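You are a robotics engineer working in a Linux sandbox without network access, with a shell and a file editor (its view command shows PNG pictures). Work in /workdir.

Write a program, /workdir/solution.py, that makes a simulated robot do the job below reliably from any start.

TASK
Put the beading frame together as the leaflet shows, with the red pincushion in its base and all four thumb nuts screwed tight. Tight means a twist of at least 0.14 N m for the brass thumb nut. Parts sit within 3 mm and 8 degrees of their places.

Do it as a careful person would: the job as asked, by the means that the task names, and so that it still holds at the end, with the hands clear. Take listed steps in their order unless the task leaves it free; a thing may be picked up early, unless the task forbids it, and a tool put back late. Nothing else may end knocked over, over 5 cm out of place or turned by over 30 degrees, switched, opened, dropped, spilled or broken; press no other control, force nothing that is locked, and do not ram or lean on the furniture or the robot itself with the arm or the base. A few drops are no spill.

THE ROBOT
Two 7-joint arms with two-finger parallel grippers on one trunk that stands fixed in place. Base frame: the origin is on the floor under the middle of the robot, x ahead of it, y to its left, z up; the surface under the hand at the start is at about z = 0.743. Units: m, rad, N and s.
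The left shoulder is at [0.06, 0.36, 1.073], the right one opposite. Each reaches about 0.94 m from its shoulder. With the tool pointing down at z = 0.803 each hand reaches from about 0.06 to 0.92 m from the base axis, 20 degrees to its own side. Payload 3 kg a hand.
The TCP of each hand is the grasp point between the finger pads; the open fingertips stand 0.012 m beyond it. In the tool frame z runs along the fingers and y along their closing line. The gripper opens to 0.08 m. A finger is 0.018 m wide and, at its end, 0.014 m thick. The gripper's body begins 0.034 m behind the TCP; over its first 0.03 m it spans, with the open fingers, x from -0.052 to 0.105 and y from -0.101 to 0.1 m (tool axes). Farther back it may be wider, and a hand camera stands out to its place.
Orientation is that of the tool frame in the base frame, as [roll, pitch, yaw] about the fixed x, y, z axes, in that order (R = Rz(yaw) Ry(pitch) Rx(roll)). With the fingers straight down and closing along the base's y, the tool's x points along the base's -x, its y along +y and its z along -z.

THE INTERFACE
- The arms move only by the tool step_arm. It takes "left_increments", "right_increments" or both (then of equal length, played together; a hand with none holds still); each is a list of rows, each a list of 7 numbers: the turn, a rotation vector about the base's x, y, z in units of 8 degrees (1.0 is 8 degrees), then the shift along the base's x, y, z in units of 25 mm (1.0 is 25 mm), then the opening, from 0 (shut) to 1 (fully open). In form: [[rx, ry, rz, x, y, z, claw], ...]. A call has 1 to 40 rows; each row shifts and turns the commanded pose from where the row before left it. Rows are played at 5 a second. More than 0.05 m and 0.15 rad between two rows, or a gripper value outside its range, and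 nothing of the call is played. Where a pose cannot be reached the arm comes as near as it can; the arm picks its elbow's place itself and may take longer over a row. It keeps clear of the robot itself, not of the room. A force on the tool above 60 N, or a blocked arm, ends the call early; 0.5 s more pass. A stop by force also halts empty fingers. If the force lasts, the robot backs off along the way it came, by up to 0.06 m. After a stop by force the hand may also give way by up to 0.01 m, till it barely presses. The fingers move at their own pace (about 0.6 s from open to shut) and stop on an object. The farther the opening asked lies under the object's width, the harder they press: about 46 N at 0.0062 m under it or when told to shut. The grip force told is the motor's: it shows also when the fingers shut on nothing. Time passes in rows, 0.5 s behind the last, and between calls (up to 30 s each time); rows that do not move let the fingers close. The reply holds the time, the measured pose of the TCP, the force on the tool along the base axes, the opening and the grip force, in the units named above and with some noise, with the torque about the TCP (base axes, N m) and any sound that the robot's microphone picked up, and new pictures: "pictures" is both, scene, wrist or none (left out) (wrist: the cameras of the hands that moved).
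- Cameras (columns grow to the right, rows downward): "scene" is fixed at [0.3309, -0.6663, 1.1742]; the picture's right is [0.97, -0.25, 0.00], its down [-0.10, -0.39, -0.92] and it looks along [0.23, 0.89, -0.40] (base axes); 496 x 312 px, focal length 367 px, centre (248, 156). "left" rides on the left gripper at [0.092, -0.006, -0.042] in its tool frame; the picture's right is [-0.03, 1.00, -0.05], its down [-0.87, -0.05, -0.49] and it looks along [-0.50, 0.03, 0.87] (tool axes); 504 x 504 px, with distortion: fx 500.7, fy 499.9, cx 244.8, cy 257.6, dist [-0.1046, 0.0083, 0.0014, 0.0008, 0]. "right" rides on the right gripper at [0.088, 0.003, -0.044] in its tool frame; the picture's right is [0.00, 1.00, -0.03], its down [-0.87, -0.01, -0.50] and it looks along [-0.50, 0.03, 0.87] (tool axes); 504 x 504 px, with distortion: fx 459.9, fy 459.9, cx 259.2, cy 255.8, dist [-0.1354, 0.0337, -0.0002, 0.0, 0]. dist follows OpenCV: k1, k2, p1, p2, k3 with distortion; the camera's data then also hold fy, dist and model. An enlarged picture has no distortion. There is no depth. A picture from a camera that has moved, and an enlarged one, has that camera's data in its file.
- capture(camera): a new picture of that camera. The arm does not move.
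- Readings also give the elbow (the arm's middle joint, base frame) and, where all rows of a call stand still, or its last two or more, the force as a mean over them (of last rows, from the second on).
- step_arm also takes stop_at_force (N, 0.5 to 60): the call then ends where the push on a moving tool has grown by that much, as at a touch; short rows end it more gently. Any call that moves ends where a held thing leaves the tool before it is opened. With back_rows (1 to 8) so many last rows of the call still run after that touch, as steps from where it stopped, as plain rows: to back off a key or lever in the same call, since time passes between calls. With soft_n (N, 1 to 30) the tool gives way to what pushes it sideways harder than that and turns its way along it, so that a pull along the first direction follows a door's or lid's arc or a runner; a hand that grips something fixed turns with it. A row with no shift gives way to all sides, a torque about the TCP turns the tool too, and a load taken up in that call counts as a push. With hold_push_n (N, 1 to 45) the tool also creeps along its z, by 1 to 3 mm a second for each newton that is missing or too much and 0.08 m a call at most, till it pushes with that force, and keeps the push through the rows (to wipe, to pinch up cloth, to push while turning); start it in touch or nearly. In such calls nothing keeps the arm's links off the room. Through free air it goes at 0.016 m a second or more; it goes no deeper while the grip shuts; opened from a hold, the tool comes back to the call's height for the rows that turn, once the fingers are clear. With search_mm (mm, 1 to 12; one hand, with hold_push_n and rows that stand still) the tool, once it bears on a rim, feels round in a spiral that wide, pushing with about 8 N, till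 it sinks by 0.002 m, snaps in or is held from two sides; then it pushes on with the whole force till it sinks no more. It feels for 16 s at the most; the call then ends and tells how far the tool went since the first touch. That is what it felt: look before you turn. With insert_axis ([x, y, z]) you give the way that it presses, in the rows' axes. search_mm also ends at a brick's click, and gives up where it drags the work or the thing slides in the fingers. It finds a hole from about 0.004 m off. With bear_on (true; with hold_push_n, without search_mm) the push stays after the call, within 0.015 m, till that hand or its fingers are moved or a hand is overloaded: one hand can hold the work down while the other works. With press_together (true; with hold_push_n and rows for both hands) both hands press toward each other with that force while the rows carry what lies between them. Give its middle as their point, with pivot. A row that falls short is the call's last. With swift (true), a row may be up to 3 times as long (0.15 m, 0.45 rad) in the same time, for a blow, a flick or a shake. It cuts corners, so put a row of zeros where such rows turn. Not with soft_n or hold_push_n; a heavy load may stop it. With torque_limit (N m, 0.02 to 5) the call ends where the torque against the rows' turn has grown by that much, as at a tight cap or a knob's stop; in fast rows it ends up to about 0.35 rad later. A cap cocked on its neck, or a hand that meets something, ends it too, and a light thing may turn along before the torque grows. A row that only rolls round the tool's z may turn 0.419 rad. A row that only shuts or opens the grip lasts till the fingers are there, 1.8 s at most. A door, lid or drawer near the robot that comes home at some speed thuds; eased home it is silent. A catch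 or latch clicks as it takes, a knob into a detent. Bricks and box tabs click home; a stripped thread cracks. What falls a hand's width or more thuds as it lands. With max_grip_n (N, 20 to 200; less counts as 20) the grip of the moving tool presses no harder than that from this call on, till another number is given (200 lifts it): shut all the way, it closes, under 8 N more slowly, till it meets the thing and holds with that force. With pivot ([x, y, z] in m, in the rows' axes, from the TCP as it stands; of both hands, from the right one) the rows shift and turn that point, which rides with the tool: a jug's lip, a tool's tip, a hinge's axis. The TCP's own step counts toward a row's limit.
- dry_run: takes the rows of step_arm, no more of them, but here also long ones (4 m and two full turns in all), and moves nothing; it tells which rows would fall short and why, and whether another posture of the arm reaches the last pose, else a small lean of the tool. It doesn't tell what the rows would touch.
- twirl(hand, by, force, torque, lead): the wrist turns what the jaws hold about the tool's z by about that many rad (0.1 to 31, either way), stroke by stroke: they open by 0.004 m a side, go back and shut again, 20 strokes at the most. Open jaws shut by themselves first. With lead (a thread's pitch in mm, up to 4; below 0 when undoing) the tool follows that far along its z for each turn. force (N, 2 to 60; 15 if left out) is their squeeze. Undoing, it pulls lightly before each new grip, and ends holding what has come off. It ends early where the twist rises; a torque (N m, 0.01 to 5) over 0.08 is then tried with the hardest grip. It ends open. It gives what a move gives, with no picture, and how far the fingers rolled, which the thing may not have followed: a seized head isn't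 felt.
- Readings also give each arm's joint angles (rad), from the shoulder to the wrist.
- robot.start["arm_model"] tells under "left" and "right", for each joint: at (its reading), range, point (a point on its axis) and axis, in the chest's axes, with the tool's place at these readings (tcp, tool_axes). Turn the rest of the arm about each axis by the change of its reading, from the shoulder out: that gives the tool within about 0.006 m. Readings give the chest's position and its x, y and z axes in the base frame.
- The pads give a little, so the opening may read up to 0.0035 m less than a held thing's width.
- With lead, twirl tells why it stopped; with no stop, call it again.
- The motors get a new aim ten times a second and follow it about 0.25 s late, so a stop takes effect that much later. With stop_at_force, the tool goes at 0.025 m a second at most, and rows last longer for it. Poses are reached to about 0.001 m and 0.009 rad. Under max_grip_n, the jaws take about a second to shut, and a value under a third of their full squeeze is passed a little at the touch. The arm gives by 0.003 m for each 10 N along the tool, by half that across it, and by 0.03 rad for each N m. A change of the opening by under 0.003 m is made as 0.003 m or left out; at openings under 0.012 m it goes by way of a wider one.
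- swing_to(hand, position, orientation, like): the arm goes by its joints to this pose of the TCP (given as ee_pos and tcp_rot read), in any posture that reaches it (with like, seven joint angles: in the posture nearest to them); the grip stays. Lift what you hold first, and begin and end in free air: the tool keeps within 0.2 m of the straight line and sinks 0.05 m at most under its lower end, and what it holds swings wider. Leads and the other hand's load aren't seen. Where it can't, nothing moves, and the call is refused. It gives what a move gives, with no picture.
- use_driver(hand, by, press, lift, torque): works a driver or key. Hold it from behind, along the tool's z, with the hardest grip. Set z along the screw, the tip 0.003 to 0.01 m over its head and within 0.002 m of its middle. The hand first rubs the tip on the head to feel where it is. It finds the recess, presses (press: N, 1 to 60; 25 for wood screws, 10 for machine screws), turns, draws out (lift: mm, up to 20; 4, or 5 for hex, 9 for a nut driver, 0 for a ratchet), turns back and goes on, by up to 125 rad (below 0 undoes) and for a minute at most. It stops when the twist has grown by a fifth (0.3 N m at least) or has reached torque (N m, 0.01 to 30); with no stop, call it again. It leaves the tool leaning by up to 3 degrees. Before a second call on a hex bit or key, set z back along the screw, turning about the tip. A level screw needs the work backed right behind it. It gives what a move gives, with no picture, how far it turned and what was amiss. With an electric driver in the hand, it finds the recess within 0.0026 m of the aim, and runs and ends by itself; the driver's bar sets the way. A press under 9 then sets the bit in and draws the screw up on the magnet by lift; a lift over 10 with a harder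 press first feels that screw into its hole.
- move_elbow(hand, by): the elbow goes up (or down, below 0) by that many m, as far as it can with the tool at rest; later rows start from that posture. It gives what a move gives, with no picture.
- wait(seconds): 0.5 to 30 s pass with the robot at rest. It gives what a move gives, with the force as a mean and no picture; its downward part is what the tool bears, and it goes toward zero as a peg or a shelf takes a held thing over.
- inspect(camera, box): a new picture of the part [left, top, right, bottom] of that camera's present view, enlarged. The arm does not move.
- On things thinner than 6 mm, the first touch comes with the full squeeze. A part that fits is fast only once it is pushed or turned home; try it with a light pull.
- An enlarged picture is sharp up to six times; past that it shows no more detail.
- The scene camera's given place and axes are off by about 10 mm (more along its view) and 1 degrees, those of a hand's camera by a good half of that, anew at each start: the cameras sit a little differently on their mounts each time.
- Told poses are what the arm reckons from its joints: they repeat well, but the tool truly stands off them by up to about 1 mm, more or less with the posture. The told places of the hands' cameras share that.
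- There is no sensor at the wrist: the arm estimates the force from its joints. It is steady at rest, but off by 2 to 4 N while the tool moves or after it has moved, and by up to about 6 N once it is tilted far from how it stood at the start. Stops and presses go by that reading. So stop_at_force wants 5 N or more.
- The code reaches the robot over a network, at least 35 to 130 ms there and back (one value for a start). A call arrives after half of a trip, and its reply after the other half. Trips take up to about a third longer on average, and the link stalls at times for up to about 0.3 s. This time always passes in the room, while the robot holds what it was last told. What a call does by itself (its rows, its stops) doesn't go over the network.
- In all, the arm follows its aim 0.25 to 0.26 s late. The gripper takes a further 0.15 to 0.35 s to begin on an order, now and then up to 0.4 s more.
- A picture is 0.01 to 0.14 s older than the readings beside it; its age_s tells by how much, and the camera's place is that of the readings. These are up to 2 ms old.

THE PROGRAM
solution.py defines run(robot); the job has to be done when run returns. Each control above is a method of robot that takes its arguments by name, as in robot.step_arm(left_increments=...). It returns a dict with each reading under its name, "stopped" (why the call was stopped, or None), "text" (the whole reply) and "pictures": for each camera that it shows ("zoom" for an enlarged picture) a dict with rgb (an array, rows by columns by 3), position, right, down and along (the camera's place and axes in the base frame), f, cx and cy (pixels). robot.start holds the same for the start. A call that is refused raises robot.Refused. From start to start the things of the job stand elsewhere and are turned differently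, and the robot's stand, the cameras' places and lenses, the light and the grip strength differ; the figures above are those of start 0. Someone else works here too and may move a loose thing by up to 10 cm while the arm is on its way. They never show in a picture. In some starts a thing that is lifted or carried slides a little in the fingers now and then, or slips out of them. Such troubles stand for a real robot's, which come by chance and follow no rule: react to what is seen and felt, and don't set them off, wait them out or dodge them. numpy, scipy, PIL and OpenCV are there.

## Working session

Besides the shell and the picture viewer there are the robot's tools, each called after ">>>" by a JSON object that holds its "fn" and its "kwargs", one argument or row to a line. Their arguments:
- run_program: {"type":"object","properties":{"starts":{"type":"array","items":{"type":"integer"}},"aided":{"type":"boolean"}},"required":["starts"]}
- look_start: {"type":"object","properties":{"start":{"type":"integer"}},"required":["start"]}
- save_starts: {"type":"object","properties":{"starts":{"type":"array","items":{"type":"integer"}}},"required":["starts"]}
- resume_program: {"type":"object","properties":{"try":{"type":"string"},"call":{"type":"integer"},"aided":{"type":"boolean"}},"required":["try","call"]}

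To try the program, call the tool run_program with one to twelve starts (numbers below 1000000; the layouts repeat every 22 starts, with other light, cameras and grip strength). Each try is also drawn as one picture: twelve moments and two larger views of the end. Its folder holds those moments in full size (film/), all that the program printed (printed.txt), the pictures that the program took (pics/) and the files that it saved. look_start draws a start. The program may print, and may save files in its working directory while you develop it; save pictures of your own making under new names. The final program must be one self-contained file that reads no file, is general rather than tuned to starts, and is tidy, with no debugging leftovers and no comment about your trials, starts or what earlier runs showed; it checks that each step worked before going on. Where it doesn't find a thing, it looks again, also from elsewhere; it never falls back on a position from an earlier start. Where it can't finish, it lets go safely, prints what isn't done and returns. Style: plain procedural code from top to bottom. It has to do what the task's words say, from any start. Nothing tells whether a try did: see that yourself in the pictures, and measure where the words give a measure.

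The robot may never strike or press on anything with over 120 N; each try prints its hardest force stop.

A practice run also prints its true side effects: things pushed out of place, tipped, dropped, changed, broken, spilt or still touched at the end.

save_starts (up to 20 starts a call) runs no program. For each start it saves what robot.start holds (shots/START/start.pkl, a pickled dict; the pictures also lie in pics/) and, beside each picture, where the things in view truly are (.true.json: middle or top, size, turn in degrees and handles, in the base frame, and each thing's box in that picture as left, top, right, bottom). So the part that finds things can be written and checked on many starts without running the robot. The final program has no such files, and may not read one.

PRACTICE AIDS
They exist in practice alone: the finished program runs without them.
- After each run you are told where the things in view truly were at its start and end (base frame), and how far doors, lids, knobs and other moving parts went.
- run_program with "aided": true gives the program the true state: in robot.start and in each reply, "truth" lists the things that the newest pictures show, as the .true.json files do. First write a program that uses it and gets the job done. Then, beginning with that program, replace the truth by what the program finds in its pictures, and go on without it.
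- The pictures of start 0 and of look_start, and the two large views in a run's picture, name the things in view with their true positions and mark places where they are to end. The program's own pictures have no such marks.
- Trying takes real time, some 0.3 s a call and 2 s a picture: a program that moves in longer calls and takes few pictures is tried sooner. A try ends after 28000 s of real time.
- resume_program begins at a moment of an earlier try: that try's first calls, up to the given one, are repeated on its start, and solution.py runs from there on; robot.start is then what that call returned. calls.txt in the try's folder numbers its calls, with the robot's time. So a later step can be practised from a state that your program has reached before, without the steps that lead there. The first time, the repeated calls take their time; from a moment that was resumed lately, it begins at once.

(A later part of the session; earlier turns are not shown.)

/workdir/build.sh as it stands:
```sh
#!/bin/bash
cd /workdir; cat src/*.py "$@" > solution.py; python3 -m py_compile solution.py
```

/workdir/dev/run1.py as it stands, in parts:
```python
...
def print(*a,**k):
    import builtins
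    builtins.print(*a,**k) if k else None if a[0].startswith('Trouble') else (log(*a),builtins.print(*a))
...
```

>>> {"fn": "resume_program", "kwargs": {
  "try": "050_start317",
  "call": 732,
  "aided": true
}}

```text
start 317: the program ran to its end; ended at 1134 s after 50 calls; force stops 0; side effects: the hand isn't clear of frame nut; picture: runs/051_start317/film.png
truly, at the start (base frame, m): red pincushion middle [0.871, 0.199, 0.77], turned 5.0 degrees; frame leg middle [0.687, 0.154, 0.801], turned 33.0 degrees; frame leg middle [0.715, 0.109, 0.801], turned 40.0 degrees; frame leg middle [0.641, 0.126, 0.801], turned 19.0 degrees; frame leg middle [0.67, 0.081, 0.801], turned 122.0 degrees; side slat middle [0.522, 0.506, 0.771], turned -84.0 degrees; taped roller middle [0.518, 0.591, 0.777], turned -173.0 degrees; side slat middle [0.529, 0.548, 0.771], turned 100.0 degrees; taped roller middle [0.527, 0.643, 0.777], turned -173.0 degrees; brass thumb nut middle [0.607, -0.024, 0.753], turned 109.0 degrees; brass thumb nut middle [0.712, -0.064, 0.763], turned -126.0 degrees; brass thumb nut middle [0.615, -0.102, 0.753], turned -152.0 degrees; brass thumb nut middle [0.801, -0.037, 0.753], turned -147.0 degrees; beading frame base middle [0.669, 0.345, 0.759], turned -65.0 degrees; bar board middle [0.521, 0.567, 0.757], turned -83.0 degrees; purple flower trim middle [0.677, -0.183, 0.768], turned -43.0 degrees
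truly, at the end (base frame, m): frame leg middle [0.763, 0.289, 0.807], turned 25.0 degrees; frame leg middle [0.651, 0.237, 0.807], turned 25.0 degrees; frame leg middle [0.686, 0.454, 0.807], turned 118.0 degrees; side slat middle [0.708, 0.263, 0.833], turned -65.0 degrees; taped roller middle [0.613, 0.319, 0.844], turned 115.0 degrees; side slat middle [0.631, 0.428, 0.833], turned 115.0 degrees; taped roller middle [0.725, 0.372, 0.844], turned 115.0 degrees; brass thumb nut middle [0.607, -0.024, 0.753], turned 109.0 degrees; brass thumb nut middle [0.712, -0.064, 0.763], turned -126.0 degrees; brass thumb nut middle [0.686, 0.454, 0.857], turned -100.0 degrees; brass thumb nut middle [0.801, -0.037, 0.753], turned -147.0 degrees; beading frame base middle [0.668, 0.345, 0.759], turned -65.0 degrees; leaflet middle [0.879, 0.463, 0.876], turned -70.0 degrees; bar board middle [0.521, 0.567, 0.757], turned -83.0 degrees; glue bottle middle [0.651, 0.78, 0.834], turned 165.0 degrees; leg block middle [0.649, 0.099, 0.756], turned -58.0 degrees
 -0.14 z 0.8704 w 0.0374 g 0.0 ['fingers rolled: 0.035', 'strokes: 2', 'stopped: the twist at the wrist rose to the torque asked for']
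0.14 [('side ', -65.0), ('side ', 115.0), ('brass', -106.0)] Tz -0.05 z 0.8708 w 0.0377 g 0.2 ['fingers rolled: 0.454', 'strokes: 2', 'stopped: the twist at the wrist rose to the torque asked for']
0.14 [('side ', -65.0), ('side ', 115.0), ('brass', -105.0)] Tz -0.21 z 0.8712 w 0.0377 g 0.0 ['fingers rolled: 0.454', 'strokes: 2', 'stopped: the twist at the wrist rose to the torque asked for']
0.16 [('side ', -65.0), ('side ', 115.0), ('brass', -106.0)] Tz -0.12 z 0.8716 w 0.0377 g 0.1 ['fingers rolled: 0.454', 'strokes: 2', 'stopped: the twist at the wrist rose to the torque asked for']
0.18 [('side ', -65.0), ('side ', 115.0), ('brass', -107.0)] Tz -0.14 z 0.8718 w 0.0377 g 0.1 ['fingers rolled: 0.593', 'strokes: 1']
0.2 [('side ', -65.0), ('side ', 115.0), ('brass', -107.0)] Tz -0.13 z 0.8716 w 0.0377 g 0.0 ['fingers rolled: 0.593', 'strokes: 1']
0.25 [('side ', -65.0), ('side ', 115.0), ('brass', -106.0)] Tz 0.01 z 0.8719 w 0.0377 g 0.0 ['fingers rolled: 0.593', 'strokes: 1']
shut [('side ', -65.0), ('side ', 115.0), ('brass', -106.0)] Tz -0.12 z 0.8716 w 0.0234 g 31.3 []
undo [('side ', -65.0), ('side ', 115.0), ('brass', -105.0)] Tz -0.02 z 0.8716 w 0.0234 g 31.6 []
undo [('side ', -65.0), ('side ', 115.0), ('brass', -105.0)] Tz -0.12 z 0.8715 w 0.0234 g 31.0 []
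undo [('side ', -65.0), ('side ', 115.0), ('brass', -104.0)] Tz -0.17 z 0.8715 w 0.0234 g 30.7 []
undo [('side ', -65.0), ('side ', 115.0), ('brass', -104.0)] Tz -0.13 z 0.8715 w 0.0234 g 30.4 []
undo [('side ', -65.0), ('side ', 115.0), ('brass', -103.0)] Tz -0.18 z 0.8715 w 0.0234 g 30.9 []
undo [('side ', -65.0), ('side ', 115.0), ('brass', -103.0)] Tz -0.17 z 0.8715 w 0.0234 g 31.4 []
undo [('side ', -65.0), ('side ', 115.0), ('brass', -102.0)] Tz -0.19 z 0.8715 w 0.0234 g 31.3 []
undo [('side ', -65.0), ('side ', 115.0), ('brass', -102.0)] Tz -0.18 z 0.8715 w 0.0234 g 30.9 []
undo [('side ', -65.0), ('side ', 115.0), ('brass', -101.0)] Tz -0.13 z 0.8716 w 0.0234 g 31.3 []
undo [('side ', -65.0), ('side ', 115.0), ('brass', -101.0)] Tz -0.12 z 0.8716 w 0.0234 g 31.0 []
undo [('side ', -65.0), ('side ', 115.0), ('brass', -101.0)] Tz -0.23 z 0.8716 w 0.0234 g 31.1 []
undo [('side ', -65.0), ('side ', 115.0), ('brass', -100.0)] Tz -0.28 z 0.8716 w 0.0234 g 31.4 []
open [('side ', -65.0), ('side ', 115.0), ('brass', -100.0)] Tz -0.24 z 0.8716 w 0.0374 g 0.0 []
```

```bash
cd /workdir && grep -n -A3 '"nut"' src/15_shapes.py | head -20; cat > solution.py <<'E'
import numpy as np
def run(robot):
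    r=robot.start
    h=min(('left','right'),key=lambda h:r[h+'_ee_pos'][2]);op=.036/.08
    def step(rows,**k): return robot.step_arm(**{h+'_increments':rows},**k)
    def yaw(r):
        T=robot.capture(camera=h)['truth'];p=np.array(r[h+'_ee_pos'])
        return [(t['name'][:1],int(t['yaw'])) for t in T if ('leg' in t['name'] or 'nut' in t['name']) and np.linalg.norm((p-t['centre'])[:2])<.02]
    for depth in (0,2,2,2):
        r=step([[0,0,0,0,0,-depth/25,op]]);out=[]
        for k in range(6):
            r=step([[0,0,-.055/.1396,0,0,0,op]])
            step([[0,0,0,0,0,0,0]],max_grip_n=200)
            a=step([[0,0,-.013/.1396,0,0,0,0]]*11)
            r=step([[0,0,0,0,0,0,op]])
            out.append(round(100*(a[h+'_torque'][2]-r[h+'_torque'][2])))
            r=step([[0,0,.0715/.1396,0,0,0,op]]*2)
        r=step([[0,0,.11/.1396,0,0,0,op]]*3)
        print('z',a[h+'_ee_pos'][2],'w',a[h+'_grip_width'],'g',a[h+'_grip_force'],out,yaw(r))
E
```

```text
16:    "nut": {"solids": [("post", (0, 0, 1.25), (13, 13, 4.75)), ("post", (0, 0, 6.5), (13, 12.05, 0.5)),
17-                       ("post", (0, 0, -5.25), (9, 13, 1.75))],
18-            "holes": [("post", (0, 0, -7), 4.1, -1)]},
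19-    "cushion": {"solids": [("ball", (0, 0, 19.2), (21.7, 21.7, 14.3)), ("post", (0, 0, 4), (15, 16.3, 4)),
```

>>> {"fn": "resume_program", "kwargs": {
  "try": "050_start317",
  "call": 732,
  "aided": true
}}

```text
start 317: the program ran to its end; ended at 1204 s after 132 calls; force stops 0; side effects: frame roller is still touched; picture: runs/052_start317/film.png
truly, at the start (base frame, m): red pincushion middle [0.871, 0.199, 0.77], turned 5.0 degrees; frame leg middle [0.687, 0.154, 0.801], turned 33.0 degrees; frame leg middle [0.715, 0.109, 0.801], turned 40.0 degrees; frame leg middle [0.641, 0.126, 0.801], turned 19.0 degrees; frame leg middle [0.67, 0.081, 0.801], turned 122.0 degrees; side slat middle [0.522, 0.506, 0.771], turned -84.0 degrees; taped roller middle [0.518, 0.591, 0.777], turned -173.0 degrees; side slat middle [0.529, 0.548, 0.771], turned 100.0 degrees; taped roller middle [0.527, 0.643, 0.777], turned -173.0 degrees; brass thumb nut middle [0.607, -0.024, 0.753], turned 109.0 degrees; brass thumb nut middle [0.712, -0.064, 0.763], turned -126.0 degrees; brass thumb nut middle [0.615, -0.102, 0.753], turned -152.0 degrees; brass thumb nut middle [0.801, -0.037, 0.753], turned -147.0 degrees; beading frame base middle [0.669, 0.345, 0.759], turned -65.0 degrees; bar board middle [0.521, 0.567, 0.757], turned -83.0 degrees; purple flower trim middle [0.677, -0.183, 0.768], turned -43.0 degrees
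truly, at the end (base frame, m): frame leg middle [0.754, 0.281, 0.807], turned 24.0 degrees; frame leg middle [0.641, 0.231, 0.807], turned 24.0 degrees; frame leg middle [0.681, 0.446, 0.807], turned 112.0 degrees; side slat middle [0.698, 0.256, 0.833], turned -67.0 degrees; taped roller middle [0.605, 0.314, 0.844], turned 114.0 degrees; side slat middle [0.624, 0.42, 0.833], turned 114.0 degrees; taped roller middle [0.718, 0.363, 0.844], turned 114.0 degrees; brass thumb nut middle [0.607, -0.024, 0.753], turned 109.0 degrees; brass thumb nut middle [0.712, -0.064, 0.763], turned -126.0 degrees; brass thumb nut middle [0.681, 0.446, 0.857], turned -106.0 degrees; brass thumb nut middle [0.801, -0.037, 0.753], turned -147.0 degrees; beading frame base middle [0.661, 0.339, 0.759], turned -66.0 degrees; leaflet middle [0.879, 0.463, 0.876], turned -70.0 degrees; bar board middle [0.521, 0.567, 0.757], turned -83.0 degrees; glue bottle middle [0.651, 0.78, 0.834], turned 165.0 degrees; leg block middle [0.649, 0.099, 0.756], turned -58.0 degrees
z 0.8678 w 0.0237 g 31.2 [24, 27, 20, 15, 11, 22] [('f', 111), ('b', -107)]
z 0.8658 w 0.0237 g 30.8 [27, 36, 19, 19, 3, 21] [('f', 113), ('b', -105)]
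z 0.8633 w 0.0237 g 31.7 [18, 18, 23, 25, 15, 20] [('f', 112), ('b', -105)]
z 0.8621 w 0.0239 g 30.9 [17, 28, 28, 9, 26, 11] [('f', 112), ('b', -106)]
```

```bash
cd /workdir && ./build.sh && cmp solution.py runs/050_start317/solution.py && cmp solution.py runs/049_start306/solution.py && echo "tested version restored"; head -14 solution.py; grep -n "#" solution.py | cut -c1-150; grep -n -i "truth\|pickle\|open(\|sleep" solution.py; python3 - <<'E'
import glob,cv2,numpy as np
T=[]
for s in range(306,318):
    f=sorted(glob.glob(f'/workdir/runs/0{49 if s<312 else 50}_start{s}/film/11_*.png'))[0]
    im=cv2.resize(cv2.imread(f),(560,352));cv2.putText(im,str(s),(6,345),0,.8,(0,255,255),2);T.append(im)
cv2.imwrite('/workdir/tmp/ends_306_317.png',np.vstack([np.hstack(T[i:i+3]) for i in range(0,12,3)]))
E
```

```text
tested version restored
"""Assembles the beading frame: pincushion, four legs, two slats, two rollers, four thumb nuts.

The hand cameras are calibrated on the base and then find the parts and whatever stands round them.
Each part is measured where it lies, in the fingers and in its seat; each nut is turned until it stands the twist.
A step that fails raises a RuntimeError, and the next step is chosen from what is seen then.
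"""
import contextlib
import itertools

import cv2
import numpy as np
from scipy import ndimage
from scipy.fft import fft2, ifft2
from scipy.optimize import least_squares, linear_sum_assignment
27:# ---------------------------------------------------------------- poses (4 x 4 matrices)
106:# ---------------------------------------------------------------- shapes of the parts
108:# Millimetres at scale 1. Solids are (form, middle, half sizes). A "rod" runs along x; a "post" runs
109:# along z and has its lower and upper radius for half sizes.
110:# Holes are (form, middle of the rim, half width, side that it opens to).
214:# ---------------------------------------------------------------- the arms
402:# ---------------------------------------------------------------- cameras
549:# ---------------------------------------------------------------- fitting shapes to the edges in pictures
715:    # Unknowns: the base and its scale, each hand's camera mount and joint offsets, and a little jitter per picture.
753:# ---------------------------------------------------------------- the heights of everything on the table
837:# ---------------------------------------------------------------- finding the parts
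839:# The ways a part can rest: its turn from upright in degrees, and the number of headings worth trying.
843:# How far a fit may turn (rad) and shift (m) a part from its guess, in the part's own axes.
848:# How many turns about its own z leave a part looking the same; round parts are given 24.
1115:# ---------------------------------------------------------------- keeping clear of things
1119:# Points on the gripper's body, on its camera and on the box opposite, in the tool's frame.
1225:    # The strip between the robot and the nearest bare cells is out of view, but also off the table.
1383:# ---------------------------------------------------------------- choosing hand, grasp and stopovers
1385:# Per kind, in millimetres and degrees: the width between the pads, the points to hold, how far the TCP may
1386:# stay short of them, the greatest lean about the closing line, and the turns about the part's length.
1394:# The turns from upright in which a part may be set down on the way, and in which it then comes to rest.
1479:        # There is room under these on the legs, and between the rails of their tray.
1644:# ---------------------------------------------------------------- keeping track of the parts
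1736:# ---------------------------------------------------------------- taking a part
1915:# ---------------------------------------------------------------- setting a part down
1917:# How far above its seat a part first meets its socket or stud, in millimetres.
2078:# ---------------------------------------------------------------- screwing the nuts down
2081:# A nut runs freely for more than this many radians before it meets the roller.
2187:    # The pads hold best on the flats of the knurl, so the strokes that tighten begin at several angles.
2237:# ---------------------------------------------------------------- the job
```

View /workdir/tmp/ends_306_317.png

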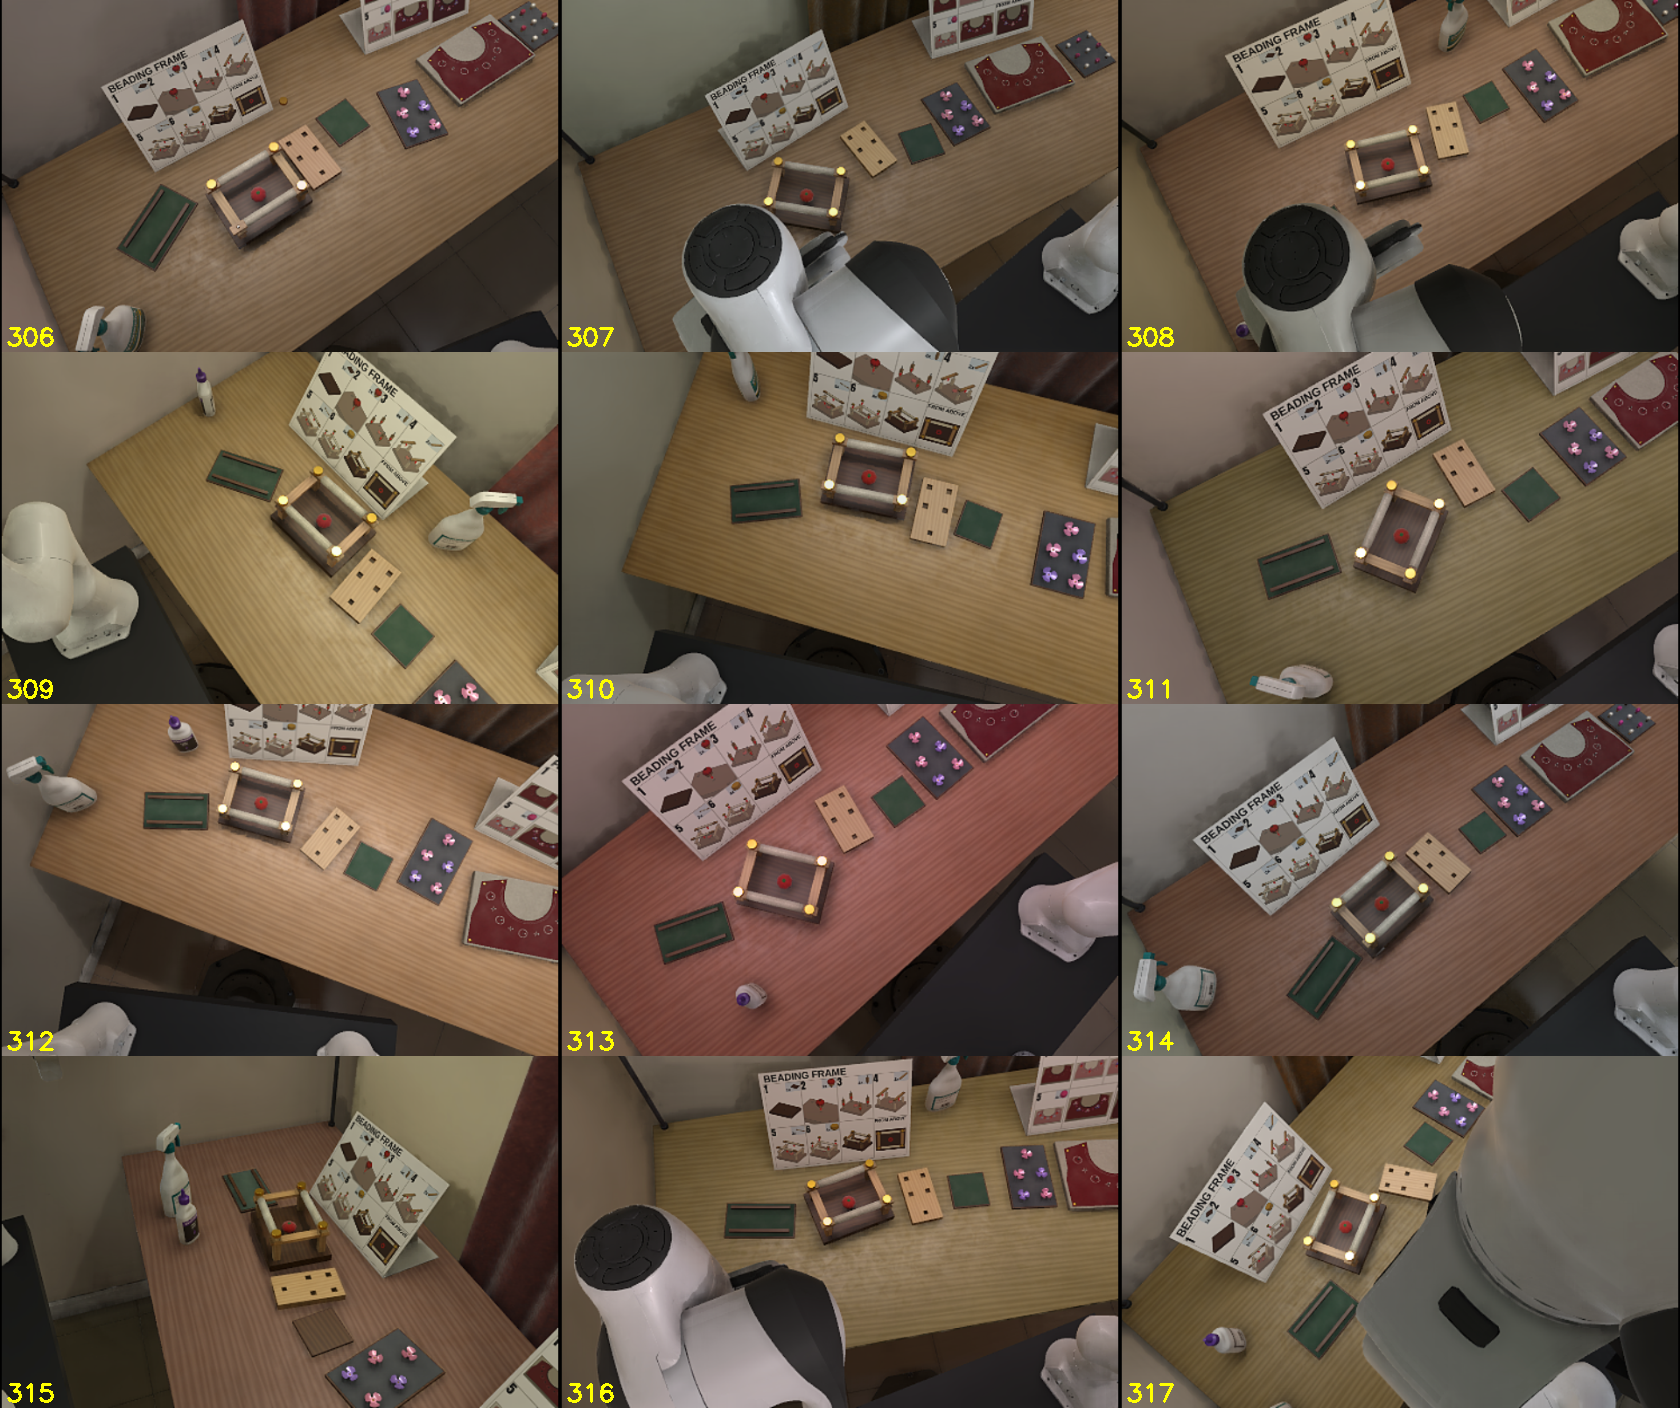

